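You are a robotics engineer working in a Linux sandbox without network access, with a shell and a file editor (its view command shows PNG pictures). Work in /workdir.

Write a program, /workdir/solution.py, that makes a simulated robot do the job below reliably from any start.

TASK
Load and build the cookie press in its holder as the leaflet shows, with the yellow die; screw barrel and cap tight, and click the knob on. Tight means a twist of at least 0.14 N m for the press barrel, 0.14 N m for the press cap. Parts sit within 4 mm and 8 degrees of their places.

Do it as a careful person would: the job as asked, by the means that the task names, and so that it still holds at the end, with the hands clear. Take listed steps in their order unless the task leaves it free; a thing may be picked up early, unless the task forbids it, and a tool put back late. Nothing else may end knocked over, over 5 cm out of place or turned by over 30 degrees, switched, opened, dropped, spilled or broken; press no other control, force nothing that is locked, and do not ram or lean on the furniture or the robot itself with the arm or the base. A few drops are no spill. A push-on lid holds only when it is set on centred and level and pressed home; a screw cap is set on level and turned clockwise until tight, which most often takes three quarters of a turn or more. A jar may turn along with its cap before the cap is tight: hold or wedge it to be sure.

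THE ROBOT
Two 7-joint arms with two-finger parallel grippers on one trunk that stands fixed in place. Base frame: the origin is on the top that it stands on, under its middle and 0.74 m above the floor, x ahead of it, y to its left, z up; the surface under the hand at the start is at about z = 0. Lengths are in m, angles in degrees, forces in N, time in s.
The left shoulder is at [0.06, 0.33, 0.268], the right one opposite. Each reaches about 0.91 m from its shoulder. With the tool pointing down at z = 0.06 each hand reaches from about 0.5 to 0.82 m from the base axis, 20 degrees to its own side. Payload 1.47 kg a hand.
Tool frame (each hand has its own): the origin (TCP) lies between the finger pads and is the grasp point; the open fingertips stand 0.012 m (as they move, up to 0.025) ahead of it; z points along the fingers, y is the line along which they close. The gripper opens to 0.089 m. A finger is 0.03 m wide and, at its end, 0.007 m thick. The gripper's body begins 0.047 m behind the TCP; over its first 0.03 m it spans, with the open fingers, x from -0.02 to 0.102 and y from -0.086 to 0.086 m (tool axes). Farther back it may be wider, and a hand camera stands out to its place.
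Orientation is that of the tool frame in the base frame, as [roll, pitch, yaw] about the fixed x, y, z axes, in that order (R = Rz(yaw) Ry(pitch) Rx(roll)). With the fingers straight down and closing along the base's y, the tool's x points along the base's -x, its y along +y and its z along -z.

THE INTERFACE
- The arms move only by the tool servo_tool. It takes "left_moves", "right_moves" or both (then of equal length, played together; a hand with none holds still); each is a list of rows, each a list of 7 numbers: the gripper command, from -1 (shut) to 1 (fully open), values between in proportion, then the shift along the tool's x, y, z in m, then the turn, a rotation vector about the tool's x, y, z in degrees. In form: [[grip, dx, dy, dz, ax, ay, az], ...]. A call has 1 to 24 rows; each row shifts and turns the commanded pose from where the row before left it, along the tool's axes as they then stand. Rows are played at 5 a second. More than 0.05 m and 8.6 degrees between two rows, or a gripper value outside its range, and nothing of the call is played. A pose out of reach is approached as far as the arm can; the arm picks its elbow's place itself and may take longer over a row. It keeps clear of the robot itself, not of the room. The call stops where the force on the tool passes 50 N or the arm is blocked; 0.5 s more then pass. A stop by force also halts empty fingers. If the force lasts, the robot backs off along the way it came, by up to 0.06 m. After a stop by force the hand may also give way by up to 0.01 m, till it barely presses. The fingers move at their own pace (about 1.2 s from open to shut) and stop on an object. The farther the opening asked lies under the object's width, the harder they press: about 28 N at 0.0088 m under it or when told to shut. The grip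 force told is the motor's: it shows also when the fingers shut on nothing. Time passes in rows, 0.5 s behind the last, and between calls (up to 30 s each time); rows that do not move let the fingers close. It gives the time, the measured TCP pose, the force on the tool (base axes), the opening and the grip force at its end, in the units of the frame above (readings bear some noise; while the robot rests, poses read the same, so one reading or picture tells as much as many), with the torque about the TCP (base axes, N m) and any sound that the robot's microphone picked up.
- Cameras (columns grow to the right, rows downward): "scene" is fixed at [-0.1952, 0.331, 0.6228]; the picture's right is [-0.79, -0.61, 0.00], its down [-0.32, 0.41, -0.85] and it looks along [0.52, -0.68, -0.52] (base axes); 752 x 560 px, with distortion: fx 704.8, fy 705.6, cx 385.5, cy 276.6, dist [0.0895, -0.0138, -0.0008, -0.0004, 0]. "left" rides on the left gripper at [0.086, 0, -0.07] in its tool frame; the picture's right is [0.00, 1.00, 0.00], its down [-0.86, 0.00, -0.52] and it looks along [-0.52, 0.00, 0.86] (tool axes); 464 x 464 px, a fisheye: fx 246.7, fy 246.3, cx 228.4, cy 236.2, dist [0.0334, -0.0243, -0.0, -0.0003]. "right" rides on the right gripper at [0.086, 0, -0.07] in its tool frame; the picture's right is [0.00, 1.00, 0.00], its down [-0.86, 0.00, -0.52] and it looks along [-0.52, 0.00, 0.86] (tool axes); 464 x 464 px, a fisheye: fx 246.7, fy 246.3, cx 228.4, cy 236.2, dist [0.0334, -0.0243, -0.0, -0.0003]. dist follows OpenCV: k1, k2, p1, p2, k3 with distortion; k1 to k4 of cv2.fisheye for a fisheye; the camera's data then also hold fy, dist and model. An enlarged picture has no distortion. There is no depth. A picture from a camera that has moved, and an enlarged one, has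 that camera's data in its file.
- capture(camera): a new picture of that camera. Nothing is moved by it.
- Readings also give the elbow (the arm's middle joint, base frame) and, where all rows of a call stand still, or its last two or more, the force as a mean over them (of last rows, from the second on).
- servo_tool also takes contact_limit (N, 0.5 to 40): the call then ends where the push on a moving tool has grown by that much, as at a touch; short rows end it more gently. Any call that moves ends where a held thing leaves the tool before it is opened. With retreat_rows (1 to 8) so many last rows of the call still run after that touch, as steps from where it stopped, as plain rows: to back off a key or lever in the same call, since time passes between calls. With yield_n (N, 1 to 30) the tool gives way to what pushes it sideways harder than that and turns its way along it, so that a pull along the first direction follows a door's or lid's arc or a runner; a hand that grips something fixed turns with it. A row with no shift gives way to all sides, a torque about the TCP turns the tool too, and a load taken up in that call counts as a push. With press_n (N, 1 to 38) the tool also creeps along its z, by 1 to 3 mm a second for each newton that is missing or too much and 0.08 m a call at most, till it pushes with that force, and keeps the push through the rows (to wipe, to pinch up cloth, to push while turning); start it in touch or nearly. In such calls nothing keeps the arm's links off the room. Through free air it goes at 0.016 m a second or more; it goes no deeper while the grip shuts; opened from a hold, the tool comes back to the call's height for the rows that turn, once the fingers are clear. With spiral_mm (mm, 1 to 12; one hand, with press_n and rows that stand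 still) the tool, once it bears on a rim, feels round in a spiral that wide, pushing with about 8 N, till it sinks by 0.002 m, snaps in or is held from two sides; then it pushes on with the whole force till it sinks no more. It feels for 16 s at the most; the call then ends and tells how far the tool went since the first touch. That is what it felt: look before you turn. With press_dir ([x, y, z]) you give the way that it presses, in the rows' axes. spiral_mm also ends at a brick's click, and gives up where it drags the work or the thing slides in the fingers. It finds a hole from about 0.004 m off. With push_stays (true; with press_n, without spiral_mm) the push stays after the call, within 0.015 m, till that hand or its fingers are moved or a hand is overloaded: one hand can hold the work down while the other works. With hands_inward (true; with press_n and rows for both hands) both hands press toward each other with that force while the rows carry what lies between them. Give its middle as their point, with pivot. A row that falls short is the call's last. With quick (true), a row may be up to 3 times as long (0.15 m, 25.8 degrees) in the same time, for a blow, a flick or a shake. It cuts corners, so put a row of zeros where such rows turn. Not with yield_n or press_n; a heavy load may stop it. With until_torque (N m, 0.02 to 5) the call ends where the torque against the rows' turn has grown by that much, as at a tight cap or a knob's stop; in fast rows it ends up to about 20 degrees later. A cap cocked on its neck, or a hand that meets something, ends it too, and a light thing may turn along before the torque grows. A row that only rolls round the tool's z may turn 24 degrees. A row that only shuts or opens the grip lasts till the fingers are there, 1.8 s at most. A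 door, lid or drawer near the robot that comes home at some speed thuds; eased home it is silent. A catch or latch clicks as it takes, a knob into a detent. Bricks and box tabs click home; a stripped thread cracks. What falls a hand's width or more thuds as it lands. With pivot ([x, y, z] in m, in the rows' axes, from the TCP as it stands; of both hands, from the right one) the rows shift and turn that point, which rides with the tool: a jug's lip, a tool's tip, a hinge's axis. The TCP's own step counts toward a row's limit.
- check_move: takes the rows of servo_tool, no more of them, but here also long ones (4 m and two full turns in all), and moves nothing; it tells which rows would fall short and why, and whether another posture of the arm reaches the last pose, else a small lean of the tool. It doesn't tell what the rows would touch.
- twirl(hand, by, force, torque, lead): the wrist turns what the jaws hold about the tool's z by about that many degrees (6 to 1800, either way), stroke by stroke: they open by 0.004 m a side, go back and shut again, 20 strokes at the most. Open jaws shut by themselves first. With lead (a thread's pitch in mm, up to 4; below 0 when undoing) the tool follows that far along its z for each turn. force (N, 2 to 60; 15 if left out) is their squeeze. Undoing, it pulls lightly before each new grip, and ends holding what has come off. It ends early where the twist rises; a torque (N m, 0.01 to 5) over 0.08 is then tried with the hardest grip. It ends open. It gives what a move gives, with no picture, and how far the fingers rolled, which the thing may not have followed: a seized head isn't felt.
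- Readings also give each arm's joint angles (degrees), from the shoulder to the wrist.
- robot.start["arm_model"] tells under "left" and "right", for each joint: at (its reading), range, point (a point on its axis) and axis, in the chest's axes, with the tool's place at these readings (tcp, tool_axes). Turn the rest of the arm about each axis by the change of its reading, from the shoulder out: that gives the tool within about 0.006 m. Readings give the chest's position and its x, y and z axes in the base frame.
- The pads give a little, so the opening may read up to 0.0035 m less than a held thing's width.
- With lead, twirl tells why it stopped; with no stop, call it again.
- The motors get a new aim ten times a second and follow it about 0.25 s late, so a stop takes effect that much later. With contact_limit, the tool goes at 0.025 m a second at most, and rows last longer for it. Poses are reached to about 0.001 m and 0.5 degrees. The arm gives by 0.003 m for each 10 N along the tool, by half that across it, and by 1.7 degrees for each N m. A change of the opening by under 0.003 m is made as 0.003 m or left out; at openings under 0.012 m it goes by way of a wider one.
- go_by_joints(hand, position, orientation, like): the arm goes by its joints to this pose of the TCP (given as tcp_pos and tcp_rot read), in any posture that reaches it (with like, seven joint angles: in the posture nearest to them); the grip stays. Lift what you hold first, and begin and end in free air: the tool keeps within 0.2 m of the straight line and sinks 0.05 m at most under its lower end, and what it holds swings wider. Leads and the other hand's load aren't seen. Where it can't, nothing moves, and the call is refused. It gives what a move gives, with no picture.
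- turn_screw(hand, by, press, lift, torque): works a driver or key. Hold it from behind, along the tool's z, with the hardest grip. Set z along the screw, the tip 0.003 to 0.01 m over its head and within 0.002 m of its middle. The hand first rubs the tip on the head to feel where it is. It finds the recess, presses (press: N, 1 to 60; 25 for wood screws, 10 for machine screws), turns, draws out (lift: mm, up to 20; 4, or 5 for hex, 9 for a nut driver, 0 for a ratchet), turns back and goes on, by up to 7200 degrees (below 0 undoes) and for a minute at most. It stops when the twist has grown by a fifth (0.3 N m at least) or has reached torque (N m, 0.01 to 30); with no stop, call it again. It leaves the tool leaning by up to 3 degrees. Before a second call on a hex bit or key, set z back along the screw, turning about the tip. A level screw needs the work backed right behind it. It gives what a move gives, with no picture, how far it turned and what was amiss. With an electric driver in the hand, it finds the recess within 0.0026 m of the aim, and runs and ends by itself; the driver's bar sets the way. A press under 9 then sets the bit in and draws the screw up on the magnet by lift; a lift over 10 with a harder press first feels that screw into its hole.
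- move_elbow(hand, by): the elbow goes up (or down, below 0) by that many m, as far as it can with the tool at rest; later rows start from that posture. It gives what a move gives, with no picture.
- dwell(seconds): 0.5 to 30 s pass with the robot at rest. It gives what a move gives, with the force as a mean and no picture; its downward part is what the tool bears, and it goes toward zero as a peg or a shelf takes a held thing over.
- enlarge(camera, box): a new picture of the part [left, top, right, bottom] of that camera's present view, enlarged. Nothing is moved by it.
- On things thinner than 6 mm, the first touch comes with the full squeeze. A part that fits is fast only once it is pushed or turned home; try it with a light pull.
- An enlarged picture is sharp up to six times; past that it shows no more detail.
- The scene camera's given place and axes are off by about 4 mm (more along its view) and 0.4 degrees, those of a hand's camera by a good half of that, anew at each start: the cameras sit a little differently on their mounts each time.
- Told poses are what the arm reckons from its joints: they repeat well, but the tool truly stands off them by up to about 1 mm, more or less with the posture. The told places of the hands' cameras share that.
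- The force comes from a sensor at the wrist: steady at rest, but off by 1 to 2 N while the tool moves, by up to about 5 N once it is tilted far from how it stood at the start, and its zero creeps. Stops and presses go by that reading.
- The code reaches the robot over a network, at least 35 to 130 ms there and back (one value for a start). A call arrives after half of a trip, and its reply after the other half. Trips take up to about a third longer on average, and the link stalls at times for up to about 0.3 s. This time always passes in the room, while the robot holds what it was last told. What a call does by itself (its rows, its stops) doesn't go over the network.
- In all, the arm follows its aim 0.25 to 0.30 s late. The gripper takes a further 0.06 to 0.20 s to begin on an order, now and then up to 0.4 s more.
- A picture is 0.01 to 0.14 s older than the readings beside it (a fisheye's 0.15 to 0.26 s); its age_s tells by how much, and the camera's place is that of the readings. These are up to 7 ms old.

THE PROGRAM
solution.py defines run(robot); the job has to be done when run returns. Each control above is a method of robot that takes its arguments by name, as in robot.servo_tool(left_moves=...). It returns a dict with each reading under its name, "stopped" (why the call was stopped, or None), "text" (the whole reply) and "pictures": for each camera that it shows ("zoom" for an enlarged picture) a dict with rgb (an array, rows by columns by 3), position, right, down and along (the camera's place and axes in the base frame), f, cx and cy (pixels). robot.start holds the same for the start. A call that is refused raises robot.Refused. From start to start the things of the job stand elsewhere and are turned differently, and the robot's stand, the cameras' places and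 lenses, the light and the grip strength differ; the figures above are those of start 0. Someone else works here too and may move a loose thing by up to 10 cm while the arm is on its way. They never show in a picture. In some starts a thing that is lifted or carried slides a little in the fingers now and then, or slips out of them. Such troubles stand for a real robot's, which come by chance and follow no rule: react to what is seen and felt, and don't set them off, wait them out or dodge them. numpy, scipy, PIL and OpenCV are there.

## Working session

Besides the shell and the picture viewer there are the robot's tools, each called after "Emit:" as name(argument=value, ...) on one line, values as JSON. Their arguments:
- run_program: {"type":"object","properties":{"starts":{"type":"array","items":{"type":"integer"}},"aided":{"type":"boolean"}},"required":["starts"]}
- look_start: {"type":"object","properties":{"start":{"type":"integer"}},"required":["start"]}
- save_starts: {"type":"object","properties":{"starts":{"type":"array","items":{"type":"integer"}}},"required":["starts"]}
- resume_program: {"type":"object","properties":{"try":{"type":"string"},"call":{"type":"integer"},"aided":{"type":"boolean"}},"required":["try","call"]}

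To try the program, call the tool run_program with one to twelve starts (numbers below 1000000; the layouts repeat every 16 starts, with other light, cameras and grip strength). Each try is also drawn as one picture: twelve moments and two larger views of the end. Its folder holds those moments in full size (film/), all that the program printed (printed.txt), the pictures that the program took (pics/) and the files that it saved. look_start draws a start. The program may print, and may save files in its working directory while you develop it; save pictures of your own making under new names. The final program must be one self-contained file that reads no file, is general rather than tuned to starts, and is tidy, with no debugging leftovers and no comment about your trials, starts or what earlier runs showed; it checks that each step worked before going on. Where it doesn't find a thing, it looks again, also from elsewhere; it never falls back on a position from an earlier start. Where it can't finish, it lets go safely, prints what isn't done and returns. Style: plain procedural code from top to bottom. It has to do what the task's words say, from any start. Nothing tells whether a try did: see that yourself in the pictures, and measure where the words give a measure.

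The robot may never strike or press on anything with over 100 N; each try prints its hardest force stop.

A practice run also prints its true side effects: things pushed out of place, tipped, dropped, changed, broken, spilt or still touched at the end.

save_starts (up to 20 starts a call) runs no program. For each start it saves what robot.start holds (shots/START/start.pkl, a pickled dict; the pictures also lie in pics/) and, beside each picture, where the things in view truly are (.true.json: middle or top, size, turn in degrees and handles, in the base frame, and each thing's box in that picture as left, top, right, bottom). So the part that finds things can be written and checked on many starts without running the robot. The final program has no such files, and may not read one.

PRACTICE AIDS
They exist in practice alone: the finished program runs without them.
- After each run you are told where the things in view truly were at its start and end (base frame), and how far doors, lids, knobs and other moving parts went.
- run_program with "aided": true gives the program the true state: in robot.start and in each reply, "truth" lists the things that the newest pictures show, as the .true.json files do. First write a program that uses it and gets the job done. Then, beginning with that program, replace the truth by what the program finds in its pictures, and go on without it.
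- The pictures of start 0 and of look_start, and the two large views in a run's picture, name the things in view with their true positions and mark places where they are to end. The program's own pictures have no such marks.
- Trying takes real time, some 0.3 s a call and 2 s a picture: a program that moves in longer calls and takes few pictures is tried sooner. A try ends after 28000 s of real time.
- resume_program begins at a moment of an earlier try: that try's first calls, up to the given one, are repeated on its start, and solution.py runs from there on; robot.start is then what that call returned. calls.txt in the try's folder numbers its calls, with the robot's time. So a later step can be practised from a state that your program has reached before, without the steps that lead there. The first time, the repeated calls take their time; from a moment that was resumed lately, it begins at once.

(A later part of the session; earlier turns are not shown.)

```bash
cd /workdir; cat src/i_build.py
```

```text
# ---------------------------------------------------------------- building the press

# For each part, three heights of its underside: the edge that it has to pass, how far down it is carried,
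# and below which it is surely past that edge.
WAY_IN = {"ring": (0.021, 0.012, 0.018), "die": (0.034, 0.0315, 0.0335), "barrel": (0.034, 0.031, 0.033),
          "cocoa": (0.113, 0.098, 0.105), "vanilla": (0.113, 0.098, 0.105), "piston": (0.113, 0.080, 0.102),
          "cap": (0.150, 0.112, 0.128), "knob": (0.168, 0.160, 0.162)}
# For each part, a circle (radius, height) on its top that shows from above once it is in place.
IN_VIEW = {"ring": (0.0245, 0.034), "die": (0.015, 0.024), "cocoa": (0.01, 0.052), "vanilla": (0.01, 0.080),
           "piston": (0.014, 0.0895), "cap": (0.02, 0.119), "knob": (0.012, 0.165)}
# For each rigid part, the opening at which the fingertips come down on its top, and that top's height.
TOP = {"ring": (0.044, 0.034), "die": (0.0, 0.024), "barrel": (0.038, 0.113), "cap": (0.03, 0.119),
       "knob": (0.0, 0.165)}
FEEL_ROUND = [np.zeros(3)] * 2 + list(0.0018 * turn(UP, np.arange(0.0, 360, 60))[:, :, 0])
SCREWED = ("barrel", "cap")
TIGHT = 0.3
TRIES = 8
LIFT = 0.018


def grip_height(name):
    """How far the TCP is above the underside of a part that is held for fitting."""
    return GRIP[name][3] + tip_reach(GRIP[name][0])


def clearing_height(name):
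    return max(WAY_IN[name][0] + 0.05, HOVER)


def free_stroke(hand, name, q):
    """How far the hand can turn clockwise at the height for screwing, from the posture on top."""
    p, R, _ = forward(hand, q)
    p[0, 2] = SEAT[name] + grip_height(name)
    q, balls = q[None], hand_balls(GRIP[name][0] + JAW_PLAY)
    for stroke in range(0, 201, 20):
        q, sound = inverse(hand, p, turn(UP, -float(stroke)) @ R, q)
        wrapped = stroke and abs(q[0, 6] - roll) > 90
        if wrapped or not sound[0] or clearance(hand, q, balls, loose_posts(), resting_arm(hand))[0] < 0:
            return stroke - 20
        roll = q[0, 6]
    return 200


def plan_station(hand, name):
    """The posture above the press from which a part goes in, with plain table behind it for the camera."""
    p, axes = seated(name, hand)
    R = np.array([tool_axes(yaw) for yaw in grasp_yaws(name, (p, axes))])
    low, top = WAY_IN[name][1], clearing_height(name)
    p[2] = low + grip_height(name)
    plans = []
    for swivels in ([S["swivel"][hand]], SWIVELS):
        for merit, k, q in ways_down(hand, p, R, GRIP[name][0] + JAW_PLAY, loose_posts(name), (0, top - low), swivels):
            eye = p + (top - low) * UP + R[k] @ S["lens"][hand]["eye"]
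            middle = middle_of(name, (np.r_[p[:2], top], axes))
            behind = (eye + (middle - eye) * eye[2] / (eye[2] - middle[2]))[None, None]
            plain = min(gap_to_posts(behind, np.zeros(1), all_posts(name) + feet())[0], gap_to_room(behind, np.zeros(1))[0])
            stroke = free_stroke(hand, name, q) if name in SCREWED else 200
            if stroke >= 60:
                plans.append((merit + 0.15 * min(plain, 0.08) + 5e-5 * stroke, q, R[k], stroke))
        if plans:
            return max(plans, key=lambda plan: plan[0])[1:]
    return None


def underside(hand):
    pose = held_pose(hand)
    return min(pose[0][2], turned_over(S["held"][0], pose)[0][2])


def draw_out(hand, margin):
    """Lifts the held part gently till it is this far above the edge that it went in by."""
    height = WAY_IN[S["held"][0]][0] + margin - underside(hand)
    if height > 0.001:
        rise(hand, height, pace=0.0015)


def lower_at(hand, aside, R, height):
    """Lowers the held part, this far aside of the press's axis, till it touches or its underside is at a height."""
    p = np.r_[S["holder"][hand][:2], 0] + aside - R @ S["held"][1][0]
    align(hand, p + underside(hand) * UP, R)
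    move(hand, p + height * UP, R, pace=0.002, contact_limit=3)
    state(hand, 'lowered %s to %.1f' % (S["held"][0], underside(hand) * 1000))  # DEBUG
    return still_holds(hand)


def measure_slide(hand, R):
    """Sets the held part on the edge of its opening, to feel how far it has slid down in the jaws."""
    name, (origin, axes) = S["held"]
    draw_out(hand, 0.02)
    if lower_at(hand, 0.007 * R[:, 1], R, WAY_IN[name][0] - 0.002):
        slide = underside(hand) - WAY_IN[name][0]
        if slide > 0.002:
            S["held"] = name, (origin - slide * R[2], axes)


def lower_in(hand, R):
    """Lowers the held part into the press; where it catches on an edge, it is tried a little aside."""
    name, hold = S["held"]
    edge, low, past = WAY_IN[name]
    lowest = low - {"cocoa": 0.0, "vanilla": 0.0, "barrel": 0.004}.get(name, 0.005)
    move(hand, np.r_[S["holder"][hand][:2], edge + 0.025] - R @ hold[0], R)
    for k, aside in enumerate(FEEL_ROUND):
        if k == 1 and name in ("ring", "barrel", "knob"):
            measure_slide(hand, R)
        if not still_holds(hand):
            return False
        draw_out(hand, 0.004)
        if lower_at(hand, aside, R, lowest) and underside(hand) < past:
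            return True
    return False


def twist(hand):
    return S["now"][hand + "_torque"][2]


def screw(hand, name, R, stroke):
    """Screws the held part down stroke by stroke; tells whether it ends tight."""
    width, axis = GRIP[name][0] + 0.01, seated(name, hand)[0][:2]
    for _ in range(1500 // stroke + 2):
        set_grip(hand, width)
        back = (heading(R[:, 0]) - heading(tool_pose(hand)[1][:, 0]) + 90) % 360 - 90
        play(hand, [[0, 0, 0, 0, 0, -back / 10]] * 10 if back > 8 else [])
        align(hand, np.r_[axis, tool_pose(hand)[0][2]], R)
        zero = twist(hand)
        set_grip(hand, 0.0)
        stopped = play(hand, [[0, 0, 0, 0, 0, 10]] * (stroke // 10 - 2), press_n=4, until_torque=0.14)
        state(hand, 'stroke %.1f' % (underside(hand) * 1000))  # DEBUG
        for _ in range(10 if stopped or twist(hand) - zero > 0.12 else 0):
            if twist(hand) - zero > TIGHT:
                break
            play(hand, [[0, 0, 0, 0, 0, 2]])
            state(hand, '  step')  # DEBUG
        if twist(hand) - zero > 0.8 * TIGHT:
            return True
    return False


def feel_top(hand, name):
    """Feels with the fingertips how far a part's top stands above its right height."""
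    width, height = TOP[name]
    p = np.r_[S["holder"][hand][:2], height + tip_reach(width)]
    set_grip(hand, width)
    move(hand, p + 0.025 * UP)
    move(hand, p - 0.006 * UP, pace=0.0015, contact_limit=3)
    excess = tool_pose(hand)[0][2] - p[2]
    state(hand, 'felt %s %.1f' % (name, excess * 1000))  # DEBUG
    move(hand, p + 0.05 * UP)
    return excess


def is_in_place(hand, name):
    """Looks down into the press for the part's colour where its top should be."""
    centre = seated(name, hand)[0] * [1, 1, 0]
    R = np.array([tool_axes(yaw) for yaw in np.arange(0.0, 360, 20)])
    set_grip(hand, FULL_OPENING)
    if not visit(hand, centre + (clearing_height(name) + 0.03) * UP - R @ S["lens"][hand]["eye"] * [1, 1, 0], R):
        return False
    view = mark_colours(close_view(hand, centre + IN_VIEW[name][1] * UP, 0.045))
    pixels = project(view, centre + solid([IN_VIEW[name]]))[None]
    share = sample(view["grey" if name == "piston" else COLOUR[name]], pixels).mean()
    debug('in place', name, '%.2f' % share)  # DEBUG
    draw(view, name, seated(name, hand), 'place')  # DEBUG
    return share > 0.6


def plan_slanted(name, pose):
    """A way to take a lying part with a leaning hand and stand it straight into the press, in a list."""
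    low, tried = WAY_IN[name][1], set()
    for plan in plan_moving_grasps(name, pose, True, 0.002, JAW_PLAY):
        hand, lean = plan["hand"], lean_of(pose[1] @ plan["hold"][1].T)
        if (hand, round(lean)) not in tried:
            tried.add((hand, round(lean)))
            R = np.array([tool_axes(yaw, lean + plan["tilt"]) for yaw in np.arange(0.0, 360, 15)])
            p = np.r_[S["holder"][hand][:2], low] - R @ plan["hold"][0]
            ways = ways_down(hand, p, R, plan["width"], all_posts(name), (0, 0.04, clearing_height(name) - low))
            if ways:
                _, k, q = max(ways, key=lambda way: way[0] - 4e-5 * np.abs(way[2] - plan["q"]).sum())
                return [dict(plan, lean=lean, station=(q, R[k], 0))]
    return []


def fitting_plans(name, pose):
    """The ways to take a part in this pose and bring it into the press, best first."""
    if name == "barrel" and abs(pose[1][2, 2]) < 0.9:
        return plan_slanted(name, pose)
    stations = {hand: plan_station(hand, name) for hand in HANDS}
    plans = plan_fitting_grasps(name, pose, [hand for hand in HANDS if stations[hand]])
    return [dict(plan, lean=0.0, station=stations[plan["hand"]]) for plan in plans]


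def put_back(hand, lean=0.0):
    """Sets down again a part that couldn't be fitted."""
    if still_holds(hand):
        draw_out(hand, 0.015)
        rise(hand, max(0.0, clearing_height(S["held"][0]) - underside(hand)))
        if not set_down(hand, lean):
            set_down(hand, lean_of(tool_pose(hand)[1]))


def put_in(name):
    """Fetches a part and lowers it into the press; returns the hand that is round it, its axes and its stroke, or None."""
    if not make_ready(name, lambda pose: fitting_plans(name, pose)):
        return None
    plan = fitting_plans(name, S["things"][name])[0]
    hand, (q, R, stroke) = plan["hand"], plan["station"]
    if not pick(name, plan):
        return None
    if go(hand, q) and still_holds(hand):
        check_hold(hand)  # DEBUG
        if lower_in(hand, R):
            if name == "barrel" and underside(hand) < WAY_IN[name][1] - 0.0025:
                print("The barrel's thread doesn't take; turning it end for end")
                S["held"] = name, turned_over(name, S["held"][1])
            elif plan["tilt"]:
                let_go(hand, plan["width"])
                return seek_in_press(name)
            else:
                return hand, R, stroke
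    put_back(hand, plan["lean"])
    return None


def reach_round(hand, name, excess):
    """Brings the open jaws round a part that stands this much too high in the press; tells whether they got there."""
    R = tool_pose(hand)[1]
    origin, axes = seated(name, hand)
    p = origin + (excess + grip_height(name)) * UP
    set_grip(hand, GRIP[name][0] + JAW_PLAY)
    if move(hand, p, R, pace=0.004, contact_limit=4):
        rise(hand, 0.05)
        return False
    S["held"] = name, (-grip_height(name) * R[2], R.T @ axes)
    return True


def seek_in_press(name):
    """Goes to a part that stands loose in the press, or may have fallen into it; returns what put_in does."""
    hand = S["active"] if plan_station(S["active"], name) else OTHER[S["active"]]
    station = plan_station(hand, name)
    S["built"].append(name)
    above = station and engage(hand) and go(hand, station[0])
    S["built"].pop()
    if above and name in SCREWED:
        excess = feel_top(hand, name)
        above = -0.004 < excess < 0.012 and reach_round(hand, name, excess)
    return (hand, *station[1:]) if above else None


def take_out(hand, name, excess):
    """Lifts a part that doesn't seat out of the press again. A barrel that sank in loose is upside down."""
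    print("The", name, "doesn't seat; taking it out again")
    if reach_round(hand, name, excess):
        set_grip(hand, 0.0)
        if name == "barrel" and excess < 0.003:
            S["held"] = name, turned_over(name, S["held"][1])
        put_back(hand)


def fit(name):
    """One try at fitting a part; tells whether it is then felt and seen to be in its place."""
    station = put_in(name) if locate(name) else seek_in_press(name)
    if station is None:
        return False
    hand, R, stroke = station
    fast = name not in SCREWED or screw(hand, name, R, stroke)
    let_go(hand, GRIP[name][0] + JAW_PLAY, clearing_height(name) + grip_height(name) - tool_pose(hand)[0][2])
    S["built"].append(name)
    excess = feel_top(hand, name) if name in TOP else 0.0
    if fast and abs(excess) < 0.003 and (name == "barrel" or is_in_place(hand, name)):
        return True
    S["built"].pop()
    if not fast or (name == "ring" and 0.003 < excess < 0.015):
        take_out(hand, name, excess)
    return False


# ---------------------------------------------------------------- the knob

# The knob needs a harder push than the dough under the piston can bear. So one hand lifts the rod,
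# the other, the helper, holds it from the side, and the first then presses the knob on.
ROD_TOP = 0.150
HELPER_HEIGHT = 0.139
HELPER_STANDOFF = 0.07


def rod_pinch(hand):
    """The TCP's place for pinching the top of the rod."""
    return np.r_[S["holder"][hand][:2], ROD_TOP - 0.009 + tip_reach(0.01)]


def away_from_rod(balls):
    """An arm's balls without those of the fingers at the rod, which the other hand has to come close to."""
    return balls[np.linalg.norm(balls[:, :3] - np.r_[S["holder"]["right"][:2], ROD_TOP], axis=1) > 0.06]


def plan_handover(hand):
    """Poses in which this hand holds the rod from above and the other one from the side, best first."""
    helper, plans = OTHER[hand], []
    R = np.array([tool_axes(yaw, -89.0) for yaw in np.arange(0.0, 360, 15)])
    p = np.r_[S["holder"][helper][:2], HELPER_HEIGHT] - 0.01 * R[:, :, 2]
    index, q = postures(helper, p, R)
    start, sound = inverse(helper, (p - HELPER_STANDOFF * R[:, :, 2])[index], R[index], q)
    for k, holding, standing in zip(index[sound], q[sound], start[sound]):
        S["helper"] = away_from_rod(robot_balls(helper, holding, 0.03))
        axes = tool_axes(heading(R[k, :, 2]))
        for merit, _, above in ways_down(hand, rod_pinch(hand) + LIFT * UP, axes[None], 0.03, loose_posts("knob"), (0, 0.06))[:1]:
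            builder = away_from_rod(robot_balls(hand, inverse(hand, rod_pinch(hand) + LIFT * UP, axes[None], above[None])[0][0], 0.01))
            room = clearance(helper, [holding, standing], hand_balls(0.03), loose_posts(), builder).min()
            if room > 0:
                plans.append({"merit": merit + min(room, 0.012) - 4e-5 * abs(holding[2]), "hand": hand, "q": above, "R": axes,
                              "helper": berth(helper, holding, 0.03), "standing": standing, "grip": (p[k], R[k])})
    S["helper"] = None
    return sorted(plans, key=lambda plan: -plan["merit"])


def knob_grasps(plan, pose):
    """The ways to take the knob while the helper holds the rod."""
    helper, S["helper"] = S["helper"], plan["helper"]
    plans = plan_fitting_grasps("knob", pose, [plan["hand"]])
    S["helper"] = helper
    return plans


def hand_rod_over(plan):
    """Lifts the piston off the dough and leaves its rod in the helper's jaws, with the top end free."""
    hand, helper = plan["hand"], OTHER[plan["hand"]]
    if not engage(hand):
        return False
    set_grip(hand, 0.03)
    set_grip(helper, 0.03)
    S["helper"] = plan["helper"]
    if not (go(hand, plan["q"]) and go(helper, plan["standing"])):
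        return False
    align(hand, rod_pinch(hand) + 0.03 * UP, plan["R"])
    if move(hand, rod_pinch(hand), plan["R"], pace=0.002, contact_limit=3):
        return False
    set_grip(hand, 0.0)
    state(hand, 'rod pinched')  # DEBUG
    if not holds(hand, "piston") or move(hand, rod_pinch(hand) + LIFT * UP, plan["R"], pace=0.003, contact_limit=5):
        return False
    state(hand, 'rod lifted')  # DEBUG
    p, R = plan["grip"]
    align(helper, p - 0.05 * R[:, 2], R)
    snap(helper, np.r_[S["holder"][helper][:2], 0.145])  # DEBUG
    if move(helper, p, R, pace=0.004, contact_limit=4):
        state(helper, 'helper stopped')  # DEBUG
        return False
    align(helper, p, R)
    state(helper, 'helper in')  # DEBUG
    set_grip(helper, 0.0)
    state(helper, 'helper shut')  # DEBUG
    if not holds(helper, "piston"):
        return False
    set_grip(hand, 0.03)
    rise(hand, 0.06)
    state(helper, 'helper alone')  # DEBUG
    snap(hand, np.r_[S["holder"][hand][:2], 0.16])  # DEBUG
    return holds(helper, "piston")


def set_knob_on(plan):
    """Fetches the knob and sets it loosely on the held rod."""
    hand = plan["hand"]
    for _ in range(3):
        grasps = knob_grasps(plan, S["things"]["knob"]) if "knob" in S["things"] else []
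        if not grasps:
            break
        if pick("knob", grasps[0]) and go(hand, plan["q"]) and still_holds(hand) and lower_in(hand, plan["R"]):
            let_go(hand, GRIP["knob"][0] + JAW_PLAY, 0.04)
            return True
        put_back(hand)
    return False


def click_knob(hand):
    """Presses on the knob's top with the shut fingers till it clicks."""
    top = np.r_[S["holder"][hand][:2], TOP["knob"][1] + LIFT + tip_reach(0.0)]
    set_grip(hand, 0.0)
    move(hand, top + 0.012 * UP)
    if not move(hand, top - 0.008 * UP, pace=0.0015, contact_limit=3):
        return False
    state(hand, 'knob top %.1f' % ((tool_pose(hand)[0] - top)[2] * 1000))  # DEBUG
    for force in (14, 18, 22, 26, 30):
        play(hand, np.zeros((8, 6)), press_n=force)
        state(hand, 'press %.1f' % ((tool_pose(hand)[0] - top)[2] * 1000))  # DEBUG
        state(OTHER[hand], '   helper')  # DEBUG
        if "snap" in str(S["now"].get("heard")):
            return True
    return False


def withdraw_helper(plan):
    """Opens the helper's jaws and draws them back from the rod; tells whether they are clear of it."""
    helper = OTHER[plan["hand"]]
    p, R = plan["grip"]
    set_grip(helper, 0.03)
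    for _ in range(4):
        if np.linalg.norm(tool_pose(helper)[0] - p) > HELPER_STANDOFF - 0.01:
            return True
        move(helper, p - HELPER_STANDOFF * R[:, 2], R, pace=0.005, contact_limit=8)
    return False


def fit_knob():
    """One try at clicking the knob on; tells whether it is then felt and seen to be in its place."""
    plans = sorted(plan_handover("right")[:6] + plan_handover("left")[:6], key=lambda plan: -plan["merit"])
    if not (plans and make_ready("knob", lambda pose: any(knob_grasps(plan, pose) for plan in plans))):
        return False
    plan = next(plan for plan in plans if knob_grasps(plan, S["things"]["knob"]))
    hand = plan["hand"]
    debug('handover', hand, np.round(plan["q"]), np.round(plan["standing"]), plan["merit"])  # DEBUG
    clicked = hand_rod_over(plan) and set_knob_on(plan) and click_knob(hand)
    if clicked:
        rise(hand, 0.015, pace=0.003)
        if reach_round(hand, "knob", LIFT + 0.002):
            set_grip(hand, 0.0)
    free = withdraw_helper(plan)
    if free and clicked and still_holds(hand):
        move(hand, tool_pose(hand)[0] - (LIFT + 0.008) * UP, pace=0.0015, contact_limit=2)
        state(hand, 'knob down %.1f' % (underside(hand) * 1000))  # DEBUG
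    if clicked or not S["held"]:
        let_go(hand, GRIP["knob"][0] + JAW_PLAY, 0.06)
    if not free:
        raise RuntimeError("the helping hand can't get clear of the rod")
    S["helper"] = None
    engage(hand)
    put_back(hand)
    S["built"].append("knob")
    if not (clicked and is_in_place(hand, "knob")):
        S["built"].pop()
    return "knob" in S["built"]


# ---------------------------------------------------------------- the job

def run(robot):
    S.clear()
    S.update(robot=robot, now=robot.start, grip=dict.fromkeys(HANDS, 1.0), random=np.random.default_rng(0),
             offset=dict.fromkeys(HANDS, np.zeros(6)), swivel={}, active="right", helper=None, held=None,
             holder={}, things={}, clutter=[], foreign=[], failed=[], built=[], leaflets=[], shunned={hand: [] for hand in HANDS})
    S["arm"] = {hand: learn_arm(hand) for hand in HANDS}
    S["lens"] = {hand: learn_lens(hand) for hand in HANDS}
    # Until the wall has been seen, the right arm goes no farther toward it than it stands now.
    balls = robot_balls("right", posture("right"))
    S["walls"] = [np.array([[0, 1, 0, (balls[:, 1] - balls[:, 3]).min() - 0.02]])]
    try:
        if any(survey(stray) for stray in (0.0, 0.05, 0.08)):
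            for name in GRIP:
                S["shunned"], S["failed"] = {hand: [] for hand in HANDS}, []
                if not any(fit_knob() if name == "knob" else fit(name) for _ in range(TRIES)):
                    break
        put_back(S["active"])
        for hand in (S["active"], OTHER[S["active"]]):
            park(hand)
    except (robot.Refused, RuntimeError) as trouble:
        print("Had to stop:", trouble)
    if S["held"]:
        move(S["active"], tool_pose(S["active"])[0] - underside(S["active"]) * UP, pace=0.005, contact_limit=2)
        let_go(S["active"], GRIP[S["held"][0]][0] + JAW_PLAY)
    missing = [name for name in GRIP if name not in S["built"]]
    print("Not fitted: " + ", ".join(missing) if missing else "The press is built.")
```

```bash
cd /workdir; cat src/z_debug.py; cat dev/show.sh dev/build.sh
```

```text
import pickle
RESUME = None
DROPS = 0.0
import time as _time
_dice = np.random.default_rng(int(_time.time() * 1000) % 100000)
np.set_printoptions(precision=4, suppress=True, linewidth=200)
NAMES = {'cocoa': 'cocoa dough', 'vanilla': 'vanilla dough'}


_print = print


def debug(*a):
    with open('log.txt', 'a') as f:
        _print('[%d]' % S.get('calls', 0), *a, file=f)


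def print(*a):
    debug('PRINT', *a)
    _print(*a)


def state(h, tag=''):
    r = S['now']
    debug(tag, h[0], r[h + '_tcp_pos'], 'yaw', r[h + '_tcp_rot'][2], 'F', r[h + '_wrist_force'], 'Tz', r[h + '_torque'][2], 'w', r[h + '_width'], r[h + '_finger_force'], (r['stopped'] or '')[:40], r.get('heard') or '')


def true_of(name, near):
    things = [t for t in S.get('truth') or [] if t['name'] == NAMES.get(name, 'press ' + name)]
    return min(things, key=lambda t: np.linalg.norm(np.array(t['centre']) - near)) if things else None


def draw(view, name, pose, tag):
    im = view['rgb'][:, :, ::-1].copy()
    im[view['clear'] == 0] = im[view['clear'] == 0] * 0.8 + np.array([0, 40, 0])
    _, px, _ = outline(view, [b @ pose[1].T + pose[0] for b in pieces(name)])
    for u in px[::2]:
        cv2.circle(im, tuple(np.round(u * 8).astype(int)), 8, (0, 255, 0), -1, cv2.LINE_AA, 3)
    cv2.imwrite('d%03d_%s_%s.jpg' % (S.get('calls', 0), tag, name), im)
    t = true_of(name, middle_of(name, pose))
    if t:
        extra = ''
        if tag == 'hold':
            extra = 'true slide %s' % np.round(tool_pose(view['hand'])[1].T @ (t['centre'] - middle_of(name, held_pose(view['hand']))) * 1000, 1)
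        debug('   truth', tag, name, 'error', np.round((middle_of(name, pose) - t['centre']) * 1000, 1), 'tilt', t['tilt'], 'yaw', t['yaw'], extra)
    pickle.dump({'view': {k: v for k, v in view.items() if k in ('eye', 'axes', 'f', 'fy', 'cx', 'cy', 'model', 'dist', 'hand')}, 'clear': view['clear'] > 0.5, 'name': name, 'pose': pose, 'truth': t,
                 'tool': tool_pose(view['hand']), 'opening': opening(view['hand']), 'held': S['held'], 'table': S['table'], 'rgb': view['rgb']}, open('d%03d_%s_%s.pkl' % (S.get('calls', 0), tag, name), 'wb'))


def check_hold(hand):
    if S.get('truth'):
        draw(look_closely(hand, S['held'][0], held_pose(hand), 0.015), S['held'][0], held_pose(hand), 'hold')


def snap(hand, point):
    view = close_view(hand, point, 0.04)
    if view is not None:
        draw(view, 'cap', seated('cap', hand), 'snap')


_call, _fit, _fit_knob, _survey, _learn_arm, _learn_lens = call, fit, fit_knob, survey, learn_arm, learn_lens


def call(control, **arguments):
    S['calls'] = S.get('calls', 0) + 1
    if DROPS and S.get('held') and control in ('servo_tool', 'go_by_joints'):
        if S.get('fuse') is None:
            S['fuse'] = int(_dice.integers(1, 11)) if _dice.random() < DROPS and S.get('dropped', 0) < 6 else 999
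        S['fuse'] -= 1
        hand = S['active']
        if S['fuse'] == -1 and underside(hand) > 0.03 and not (S['held'][0] in SCREWED and abs(underside(hand) - SEAT[S['held'][0]]) < 0.012):
            S['dropped'] = S.get('dropped', 0) + 1
            debug('INJECTED DROP', S['held'][0], np.round(middle_of(S['held'][0], held_pose(hand)) * 1000))
            g = min(1.0, 2 * (opening(hand) + 0.012) / FULL_OPENING - 1)
            a = _dice.normal(size=2) * 0.008
            S['robot'].servo_tool(**{hand + '_moves': [[g, a[0], a[1], 0, 0, 0, 0]] * 3 + [[S['grip'][hand], -a[0], -a[1], 0, 0, 0, 0]] * 3 + [[S['grip'][hand], 0, 0, 0, 0, 0, 0]]})
            S['calls'] += 1
    elif not S.get('held'):
        S['fuse'] = None
    reply = _call(control, **arguments)
    if reply.get('truth'):
        S['truth'] = reply['truth']
    if reply.get('heard') and 'snap' not in str(reply.get('heard')):
        debug('HEARD', reply['heard'])
    if reply.get('stopped') and 'as much as was asked' not in reply['stopped']:
        debug('STOPPED', control, reply['stopped'][:200])
    return reply


def checkpoint(name):
    keep = {k: v for k, v in S.items() if k not in ('robot', 'ranked')}
    keep['now'] = {k: v for k, v in S['now'].items() if k != 'pictures'}
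    pickle.dump(keep, open('s%03d_%s.pkl' % (S['calls'], name), 'wb'))
    debug('====', name, S["now"]["time_s"])


def fit(name):
    if name in S['built']:
        return True
    checkpoint(name)
    return _fit(name)


def fit_knob():
    checkpoint('knob')
    return _fit_knob()


def saved():
    return pickle.load(open('/workdir/runs/' + RESUME, 'rb'))


def learn_arm(hand):
    if RESUME:
        S['now'] = saved()['now']
    return saved()['arm'][hand] if RESUME else _learn_arm(hand)


def learn_lens(hand):
    return saved()['lens'][hand] if RESUME else _learn_lens(hand)


def survey(stray):
    if RESUME:
        S.update(saved())
        return True
    return _survey(stray)
#!/bin/bash
# usage: dev/show.sh run [from to]
grep -v "  leg \|inspect .* score\|  step \| station \|holder fit\|in place\|truth place\|torque grew" /workdir/runs/$1/log.txt | awk -v a=${2:-0} -v b=${3:-99999} '{n=substr($1,2)+0; if(n>=a && n<=b) print}' | sed 's/stopped in row \([0-9]*\) ([a-z]* hand): the *f*o*r*c*e*/STOP\1/' | cut -c1-${W:-140}
#!/bin/bash
# usage: [DROPS=0.3] dev/build.sh [run/state.pkl]
cd /workdir; cat src/*.py > solution.py
if [ -n "$1" ]; then sed -i "s#^RESUME = None#RESUME = '$1'#" solution.py; fi
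if [ -n "$DROPS" ]; then sed -i "s#^DROPS = 0.0#DROPS = $DROPS#" solution.py; fi
python3 -m py_compile solution.py && rm -rf __pycache__
```

```bash
cd /workdir; echo 14; W=170 dev/show.sh 033_start14 0 60 | uniq -f1 | head -40; echo 15; grep -n "====" runs/033_start15/log.txt | head -20; W=170 dev/show.sh 033_start15 0 80 | head -20
```

```text
14
[12] NO WAY right [-29. -54.  25. 138.  20.  92.  77.] [ 120   10 -120   55    0  110    0]
[17] STOPPED go_by_joints stopped (right hand): the force on the tool passed its limit at 50 N (the readings are from after the stop); the commanded pose is now the measu
[41] NO WAY right [-39. -46.  24. 136.  18.  88.  92.] [ 120   10 -120   55    0  110    0]
[41] PRINT Not fitted: ring, die, barrel, cocoa, vanilla, piston, cap, knob
15
6:[49] ==== ring 73.8
27:[111] ==== die 157.2
39:[141] ==== barrel 196.6
56:[176] ==== barrel 247.4
65:[181] ==== barrel 253.3
88:[264] ==== cocoa 380.0
99:[293] ==== vanilla 416.8
121:[343] ==== piston 486.2
137:[381] ==== cap 536.3
162:[452] ==== knob 640.8
203:[498] ==== knob 688.0
242:[750] ==== knob 1132.0
283:[1032] ==== knob 1615.5
324:[1315] ==== knob 2107.7
365:[1597] ==== knob 2591.5
406:[1878] ==== knob 3085.4
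447:[2163] ==== knob 3580.1
[49] things cap 196 -79 1; die 389 -85 1; vanilla 216 -364 1; barrel 472 9 0; piston 298 -409 1; cocoa 288 -298 1; ring 182 -287 1; knob 124 -420 1;
[49] ==== ring 73.8
[49] pick ring right lean -30 [ 19. -44.  20. 168.  -0.  81. 151.]
[52]    truth inspect ring error [ 0.8 -0.  -0.3] tilt 0 yaw 58.0 
[63] gripped r [0.1822, -0.2875, 0.0287] yaw -121.5 F [0.2, 0.1, -0.5] Tz -0.02 w 0.0539 27.1  
[67]    truth hold ring error [ 0.1  0.  -0.4] tilt 0 yaw 120.0 true slide [ 0.2  0.1 -0.3]
[69] set down 0.1 r [0.2109, -0.1912, 0.0287] yaw -59.8 F [0.5, -0.1, -0.2] Tz 0.0 w 0.0539 27.0 STOP14 
[71] pick ring left lean -0 [ 47.  22.  30. 108. -13.  54.  23.]
[80]    truth inspect ring error [ 0.7  0.2 -0.3] tilt 0 yaw 120.0 
```

```bash
cd /workdir; grep -n "====" runs/033_start7/log.txt | head -20;  W=170 dev/show.sh 033_start7 0 400 | uniq -f1 | head -90
```

```text
6:[51] ==== ring 86.3
36:[147] ==== die 223.1
50:[179] ==== barrel 277.7
74:[218] ==== barrel 334.2
82:[301] ==== barrel 465.4
90:[384] ==== barrel 591.4
98:[468] ==== barrel 725.2
106:[549] ==== barrel 853.5
114:[636] ==== barrel 994.3
122:[716] ==== barrel 1121.3
[51] things cap 280 -353 1; vanilla 388 -301 1; barrel 247 -179 0; piston 362 -363 1; ring 110 -17 1; die 109 -196 1; cocoa 474 -41 1; knob 212 -363 1;
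[51] ==== ring 86.3
[51] pick ring right lean 30 [ 66. -16.  -2. 152.  35.  57.  53.]
[55]    truth inspect ring error [-1.   0.9 -0.3] tilt 0 yaw 45.0 
[66] gripped r [0.1105, -0.0154, 0.0289] yaw -14.7 F [0.1, 0.0, 0.4] Tz 0.0 w 0.054 27.0  
[73]    truth hold ring error [-0.9  0.3 -1.1] tilt 1 yaw 0.0 true slide [ 0.1 -0.6 -1.3]
[75] set down -0.0 r [0.3891, -0.0678, 0.0286] yaw -60.0 F [0.0, 0.4, 0.8] Tz 0.01 w 0.054 27.6 STOP16 
[77] pick ring right lean -0 [ 38.  -2.   0. 135.   0.  47.  38.]
[80]    truth inspect ring error [-0.5  0.9 -0.3] tilt 0 yaw 0.0 
[89] gripped r [0.3891, -0.0689, 0.034] yaw -0.1 F [0.4, -0.2, 0.4] Tz 0.0 w 0.054 26.7  
[93]    truth hold ring error [ 1.9 -1.1  0.3] tilt 0 yaw 150.0 true slide [ 2.2 -0.   0.3]
[99] lowered ring to 18.9 r [0.3278, -0.1894, 0.0524] yaw 149.8 F [0.5, -0.7, 0.3] Tz 0.02 w 0.054 27.2 STOP16 
[102] lowered ring to 21.3 r [0.3312, -0.182, 0.0548] yaw 149.8 F [0.1, -0.3, 0.6] Tz 0.0 w 0.054 27.3 STOP12 
[108] lowered ring to 18.6 r [0.328, -0.1896, 0.0521] yaw 150.1 F [0.3, -1.0, 0.2] Tz -0.02 w 0.054 27.1 STOP5 
[114] lowered ring to 18.1 r [0.3296, -0.1887, 0.0516] yaw 149.8 F [0.1, -0.3, 0.6] Tz 0.0 w 0.054 27.7 STOP6 
[120] lowered ring to 19.3 r [0.3288, -0.1882, 0.0528] yaw 150.1 F [0.6, -0.9, 0.5] Tz -0.01 w 0.054 26.8 STOP6 
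[126] lowered ring to 21.0 r [0.3272, -0.1878, 0.0545] yaw 149.8 F [0.5, -1.4, 0.9] Tz 0.02 w 0.054 27.3 STOP5 
[132] lowered ring to 19.6 r [0.3266, -0.1893, 0.0531] yaw 149.8 F [0.4, -0.2, 0.2] Tz -0.01 w 0.054 26.8 STOP5 
[138] lowered ring to 17.0 r [0.3282, -0.1909, 0.0505] yaw 149.6 F [1.8, 0.1, 0.6] Tz 0.01 w 0.054 27.2 STOP6 
[143] felt ring 0.4 r [0.3279, -0.1891, 0.0578] yaw 149.6 F [-0.1, -0.3, 1.0] Tz -0.01 w 0.0441 0.2 STOP18 
[147] ==== die 223.1
[147] pick die left lean -0 [ 57.  20.  30. 111. -12.  52. 123.]
[155]    truth inspect die error [-1.   0.5  0. ] tilt 0 yaw 34.0 
[162] gripped l [0.1099, -0.196, 0.0269] yaw 30.0 F [0.2, 0.2, 0.1] Tz 0.0 w 0.0403 26.8  
[168]    truth hold die error [0.7 0.5 0.5] tilt 0 yaw -176.0 true slide [ 0.7 -0.5  0.5]
[170] lowered die to 31.7 l [0.3282, -0.1901, 0.0585] yaw 179.8 F [0.3, 0.3, 0.9] Tz 0.0 w 0.0403 27.1 STOP16 
[175] felt die 0.3 l [0.3278, -0.1898, 0.0486] yaw 179.8 F [0.4, -0.2, 0.3] Tz 0.0 w 0.0 22.9 STOP19 
[179] ==== barrel 277.7
[179] pick barrel left lean -0 [ 70.  19.  -0. 108.   0.  54. -50.]
[182]    truth inspect barrel error [-0.8  0.9  0.2] tilt 90 yaw 63.0 
[193] gripped l [0.245, -0.1796, 0.0368] yaw -116.4 F [0.5, -0.1, 0.5] Tz 0.0 w 0.0447 27.4  
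[196]    truth hold barrel error [-0.5  0.3  1.2] tilt 90 yaw -87.0 true slide [ 0.  -0.6  1.2]
[198] set down 0.8 l [0.2112, -0.1906, 0.0365] yaw -120.2 F [0.4, -0.5, 0.5] Tz 0.02 w 0.0447 27.4 STOP15 
[200] pick barrel left lean -45 [  66.   11.   -2.  128.   75.   38. -118.]
[205]    truth inspect barrel error [-1.8 -1.6  0.2] tilt 90 yaw 60.0 
[216] gripped l [0.2146, -0.1846, 0.0295] yaw -119.7 F [0.2, 0.6, 0.4] Tz 0.0 w 0.0451 26.8  
[217] STOPPED servo_tool STOP5held thing left the tool; the commanded pose is now the measured one
[218] PRINT The barrel has slipped out
[218] ==== barrel 334.2
[218] PRINT Looking for the barrel
[243] things cap 280 -353 1; vanilla 388 -301 1; piston 362 -363 1; cocoa 474 -41 1; knob 212 -363 1;
[243] PRINT Looking for the barrel
[269] things cap 280 -353 1; vanilla 388 -301 1; piston 362 -363 1; cocoa 474 -41 1; knob 212 -363 1;
[269] PRINT Looking for the barrel
[295] things cap 280 -353 1; vanilla 388 -301 1; piston 362 -363 1; cocoa 474 -41 1; knob 212 -363 1;
[300] felt barrel -6.3 r [0.3277, -0.189, 0.1308] yaw 165.1 F [-0.4, -0.6, 0.0] Tz -0.01 w 0.0389 0.1  
[301] ==== barrel 465.4
[301] PRINT Looking for the barrel
[325] things cap 280 -353 1; vanilla 388 -301 1; piston 362 -363 1; cocoa 474 -41 1; knob 212 -363 1;
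[325] PRINT Looking for the barrel
[350] things cap 280 -353 1; vanilla 388 -301 1; piston 362 -363 1; cocoa 474 -41 1; knob 212 -363 1;
[350] PRINT Looking for the barrel
[378] things cap 280 -353 1; vanilla 388 -301 1; piston 362 -363 1; cocoa 474 -41 1; knob 212 -363 1;
[383] felt barrel -6.0 l [0.3264, -0.1897, 0.1311] yaw 0.0 F [0.2, 0.0, -0.1] Tz 0.01 w 0.0384 0.1  
[384] ==== barrel 591.4
[384] PRINT Looking for the barrel
```

```bash
cd /workdir; W=170 dev/show.sh 033_start15 452 620 | uniq -f1 | head -70; ls runs/033_start7 runs/033_start7/pics | head -80
```

```text
[452] ==== knob 640.8
[452] pick knob right lean 30 [-52. -48.  20. 169.   1.  84. -28.]
[455] REFUSED right [-22. -41.  14. 160.   1.  78.  22.] [-52. -48.  20. 169.   1.  84. -28.]
[457] REFUSED right [-46. -46.  18. 163.   1.  80.  -1.] [-52. -48.  20. 169.   1.  84. -28.]
[459] REFUSED right [-54. -48.  17. 164.   2.  85.  -8.] [-52. -48.  20. 169.   1.  84. -28.]
[459] NO WAY right [-54. -48.  17. 164.   2.  85.  -8.] [-52. -48.  20. 169.   1.  84. -28.]
[459] pick knob right lean 30 [-68. -54.  36. 169.  12.  86. -40.]
[460] REFUSED right [-54. -48.  17. 164.   2.  85.  -8.] [-68. -54.  36. 169.  12.  86. -40.]
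[462] REFUSED right [-58. -51.  32. 161.  10.  82. -17.] [-68. -54.  36. 169.  12.  86. -40.]
[464] REFUSED right [-58. -52.  32. 162.  11.  81. -32.] [-68. -54.  36. 169.  12.  86. -40.]
[464] NO WAY right [-58. -52.  32. 162.  11.  81. -32.] [-68. -54.  36. 169.  12.  86. -40.]
[464] pick knob right lean -30 [-52. -48.  20. 169.   1.  84. 152.]
[466] REFUSED right [-51. -51.  27. 162.  13.  85.  43.] [-52. -48.  20. 169.   1.  84. 152.]
[468] REFUSED right [-51. -52.  19. 164.   5.  85.  94.] [-52. -48.  20. 169.   1.  84. 152.]
[469] NO WAY right [-51. -52.  19. 164.   5.  85.  94.] [-52. -48.  20. 169.   1.  84. 152.]
[469] pick knob right lean -30 [-68. -54.  36. 169.  12.  86. 140.]
[470] REFUSED right [-51. -52.  19. 164.   5.  85.  94.] [-68. -54.  36. 169.  12.  86. 140.]
[472] REFUSED right [-58. -56.  35. 165.  10.  86. 121.] [-68. -54.  36. 169.  12.  86. 140.]
[474] REFUSED right [-63. -48.  38. 161.   6.  85. 122.] [-68. -54.  36. 169.  12.  86. 140.]
[474] NO WAY right [-63. -48.  38. 161.   6.  85. 122.] [-68. -54.  36. 169.  12.  86. 140.]
[474] pick knob right lean -30 [-34. -46.   0. 169.  -9.  85. 164.]
[476] REFUSED right [-49. -47.  20. 165.  -1.  85. 143.] [-34. -46.   0. 169.  -9.  85. 164.]
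[478] REFUSED right [-42. -52.  14. 165.  -2.  85. 147.] [-34. -46.   0. 169.  -9.  85. 164.]
[480] REFUSED right [-41. -48.   9. 165.   1.  86. 140.] [-34. -46.   0. 169.  -9.  85. 164.]
[480] NO WAY right [-41. -48.   9. 165.   1.  86. 140.] [-34. -46.   0. 169.  -9.  85. 164.]
[480] pick knob right lean 30 [-34. -46.   0. 169.  -9.  85. -16.]
[482] REFUSED right [-30. -49.  13. 166.  -4.  85.  75.] [-34. -46.   0. 169.  -9.  85. -16.]
[484] REFUSED right [-31. -53.   6. 168.  -6.  86.  33.] [-34. -46.   0. 169.  -9.  85. -16.]
[486] REFUSED right [-35. -46.   9. 169.  -6.  84.  18.] [-34. -46.   0. 169.  -9.  85. -16.]
[486] NO WAY right [-35. -46.   9. 169.  -6.  84.  18.] [-34. -46.   0. 169.  -9.  85. -16.]
[486] pick knob right lean 30 [ -8. -52. -18. 170. -22.  90. -10.]
[487] REFUSED right [-35. -46.   9. 169.  -6.  84.  18.] [ -8. -52. -18. 170. -22.  90. -10.]
[489] REFUSED right [-24. -50.  -6. 171. -15.  86.  16.] [ -8. -52. -18. 170. -22.  90. -10.]
[491] REFUSED right [-19. -56.  -9. 172. -22.  90.   6.] [ -8. -52. -18. 170. -22.  90. -10.]
[491] NO WAY right [-19. -56.  -9. 172. -22.  90.   6.] [ -8. -52. -18. 170. -22.  90. -10.]
[491] pick knob right lean -45 [-63. -38.  45. 164.   3.  85. 145.]
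[494] REFUSED right [-43. -45.  31. 164.  -3.  85. 106.] [-63. -38.  45. 164.   3.  85. 145.]
[496] REFUSED right [-48. -42.  31. 166.   0.  82. 138.] [-63. -38.  45. 164.   3.  85. 145.]
[498] REFUSED right [-60. -37.  36. 160.   2.  87. 152.] [-63. -38.  45. 164.   3.  85. 145.]
[498] NO WAY right [-60. -37.  36. 160.   2.  87. 152.] [-63. -38.  45. 164.   3.  85. 145.]
[498] ==== knob 688.0
[498] PRINT Drawing the knob into the open
[502] drag from [ 0.039 -0.01   0.   ] 6.9 r [0.1279, -0.4187, 0.0591] yaw -164.7 F [0.7, -0.1, -0.5] Tz -0.04 w 0.0 22.6  
[503] dragged -2.3 r [0.1668, -0.4289, 0.0499] yaw -164.7 F [0.6, 0.2, -0.5] Tz -0.01 w 0.0 23.5  
[504] PRINT Looking for the knob
[529] things knob 125 -419 1;
[529] PRINT Drawing the knob into the open
[537] drag from [ 0.039 -0.01   0.   ] 5.3 r [0.1288, -0.4186, 0.0575] yaw -164.8 F [0.6, 0.1, -0.3] Tz -0.03 w 0.0 22.9  
[538] dragged -3.2 r [0.1678, -0.4289, 0.049] yaw -164.8 F [0.6, 0.1, -0.5] Tz -0.04 w 0.0 23.3  
[539] PRINT Looking for the knob
[564] things knob 125 -420 1;
[564] PRINT Drawing the knob into the open
[573] drag from [ 0.039 -0.01   0.   ] 6.4 r [0.1279, -0.4185, 0.0586] yaw -164.8 F [0.6, -0.1, -0.5] Tz -0.04 w 0.0 22.3  
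[574] dragged -2.0 r [0.1672, -0.4287, 0.0502] yaw -164.8 F [0.5, -0.1, 0.2] Tz -0.04 w 0.0 22.4  
[575] PRINT Looking for the knob
[600] things knob 125 -419 1;
[600] PRINT Drawing the knob into the open
[608] drag from [ 0.039 -0.01   0.   ] 6.4 r [0.1284, -0.4178, 0.0586] yaw -165.0 F [0.4, 0.1, -0.2] Tz -0.02 w 0.0 23.2  
[609] dragged -2.2 r [0.1679, -0.4276, 0.05] yaw -165.0 F [0.4, 0.2, -0.3] Tz -0.02 w 0.0 22.8  
[610] PRINT Looking for the knob
runs/033_start7:
calls.txt
d055_inspect_ring.jpg
d055_inspect_ring.pkl
d073_hold_ring.jpg
d073_hold_ring.pkl
d080_inspect_ring.jpg
d080_inspect_ring.pkl
d093_hold_ring.jpg
d093_hold_ring.pkl
d147_place_ring.jpg
d147_place_ring.pkl
d155_inspect_die.jpg
d155_inspect_die.pkl
d168_hold_die.jpg
d168_hold_die.pkl
d179_place_die.jpg
d179_place_die.pkl
d182_inspect_barrel.jpg
d182_inspect_barrel.pkl
d196_hold_barrel.jpg
d196_hold_barrel.pkl
d205_inspect_barrel.jpg
d205_inspect_barrel.pkl
film
film.png
log.txt
pics
printed.txt
s051_ring.pkl
s147_die.pkl
s179_barrel.pkl
s218_barrel.pkl
s301_barrel.pkl
s384_barrel.pkl
s468_barrel.pkl
s549_barrel.pkl
s636_barrel.pkl
s716_barrel.pkl
solution.py

runs/033_start7/pics:
000_left.json
000_left.png
000_right.json
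000_right.png
000_scene.json
000_scene.png
008_right.json
008_right.png
010_right.json
010_right.png
013_right.json
013_right.png
015_right.json
015_right.png
029_left.json
029_left.png
031_left.json
031_left.png
034_left.json
034_left.png
036_left.json
036_left.png
040_zoom.json
040_zoom.png
043_zoom.json
043_zoom.png
045_zoom.json
045_zoom.png
048_zoom.json
048_zoom.png
057_zoom.json
057_zoom.png
059_zoom.json
059_zoom.png
062_zoom.json
062_zoom.png
064_zoom.json
064_zoom.png
```

```bash
cd /workdir; grep -n "efus" runs/033_start15/calls.txt | head -3; sed -n 450,462p runs/033_start15/calls.txt | cut -c1-260; ls runs/033_start7/pics | grep png | sed -n 25,45p; cat dev/mont.py
```

```text
450 639.6 s go_by_joints
451 640.8 s go_by_joints
452 640.8 s enlarge
453 644.8 s go_by_joints
454 646.5 s go_by_joints
455 648.3 s go_by_joints
456 649.8 s go_by_joints
457 652.2 s go_by_joints
458 653.8 s go_by_joints
459 657.2 s go_by_joints
460 659.5 s go_by_joints
461 662.6 s go_by_joints
462 664.1 s go_by_joints
185_zoom.png
199_zoom.png
212_zoom.png
215_zoom.png
230_zoom.png
240_zoom.png
258_left.png
260_left.png
263_left.png
265_left.png
274_right.png
277_right.png
279_right.png
281_right.png
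285_right.png
287_right.png
291_right.png
293_right.png
302_left.png
304_left.png
307_left.png
import sys,cv2,numpy as np
out,nc,sz=sys.argv[1],int(sys.argv[2]),int(sys.argv[3])
ims=[]
for f in sys.argv[4:]:
    im=cv2.imread(f); s=sz/max(im.shape[:2])
    im=cv2.resize(im,None,fx=s,fy=s,interpolation=cv2.INTER_AREA if s<1 else cv2.INTER_CUBIC)
    cv2.putText(im,f.split('/')[-1].split('.')[0],(3,14),0,0.5,(255,0,255),1)
    ims.append(im)
h=max(i.shape[0] for i in ims); w=max(i.shape[1] for i in ims)
ims=[cv2.copyMakeBorder(i,0,h-i.shape[0],0,w-i.shape[1],0) for i in ims]
while len(ims)%nc: ims.append(ims[0]*0)
cv2.imwrite(out,np.vstack([np.hstack(ims[i:i+nc]) for i in range(0,len(ims),nc)]))
```

View /workdir/runs/033_start15/film.png

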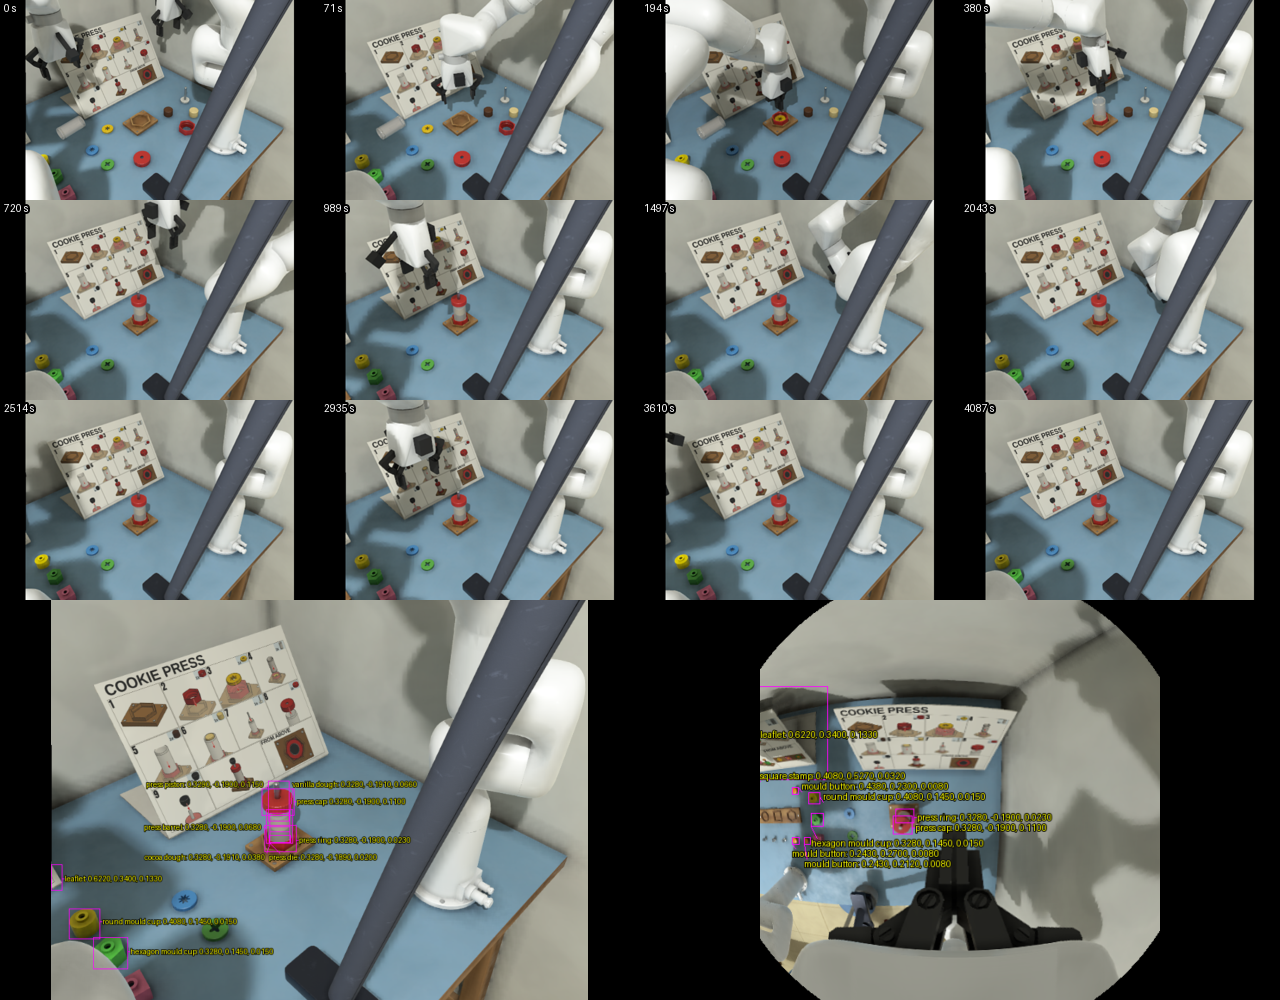

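```bash
cd /workdir; cat dev/x1.py | head -40; grep -h "REFUSED" runs/0[23]*/log.txt | wc -l; grep -l "REFUSED" runs/*/log.txt; ls runs/033_start15/pics | grep png | sed -n 1,60p | tr '\n' ' '
```

```text
def ramp(hand, widths):
    rows = [[float(2 * w / FULL_OPENING - 1), 0, 0, 0, 0, 0, 0] for w in widths]
    S["grip"][hand] = rows[-1][0]
    call("servo_tool", **{hand + "_moves": rows})


def protoA(hand):
    set_grip(hand, 0.0375)
    set_grip(hand, 0.033)

def protoB(hand):
    set_grip(hand, 0.033)

def protoC(hand):
    set_grip(hand, 0.0365)
    set_grip(hand, 0.032)

def protoD(hand):
    set_grip(hand, 0.0365)
    set_grip(hand, 0.031)

PROTO = {"cocoa": protoC, "vanilla": protoD}

def fit(name):
    if name in S["built"]:
        return True
    plan = fitting_plans(name, S["things"][name])[0]
    hand = plan["hand"]
    engage(hand); go(hand, plan["q"]); set_grip(hand, FULL_OPENING)
    pose = inspect(hand, name, S["things"][name])
    p, R = tool_for((pose[0], S["things"][name][1]), plan["hold"])
    set_grip(hand, 0.05)
    align(hand, p + HOVER * UP, R); move(hand, p, R, pace=0.005); align(hand, p, R)
    out = []
    for k in range(120):
        set_grip(hand, 0.05)
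        t0 = S["now"]["time_s"]
        PROTO[name](hand)
25
runs/027_start5/log.txt
runs/033_start15/log.txt
000_left.png 000_right.png 000_scene.png 009_right.png 011_right.png 014_right.png 016_right.png 026_left.png 028_left.png 031_left.png 033_left.png 037_zoom.png 040_zoom.png 042_zoom.png 045_zoom.png 054_zoom.png 056_zoom.png 059_zoom.png 061_zoom.png 065_zoom.png 083_zoom.png 099_zoom.png 1000_right.png 1002_right.png 1011_left.png 1013_left.png 1015_left.png 1017_left.png 1032_right.png 1034_right.png 1036_right.png 1038_right.png 1047_left.png 1049_left.png 1051_left.png 1053_left.png 1067_right.png 1069_right.png 1071_right.png 1073_right.png 1083_left.png 1085_left.png 1087_left.png 1089_left.png 1103_right.png 1105_right.png 1107_right.png 1109_right.png 1117_left.png 1119_left.png 1121_left.png 1123_left.png 1138_right.png 1140_right.png 1142_right.png 1144_right.png 1153_left.png 1155_left.png 1157_left.png 1159_left.png 
```

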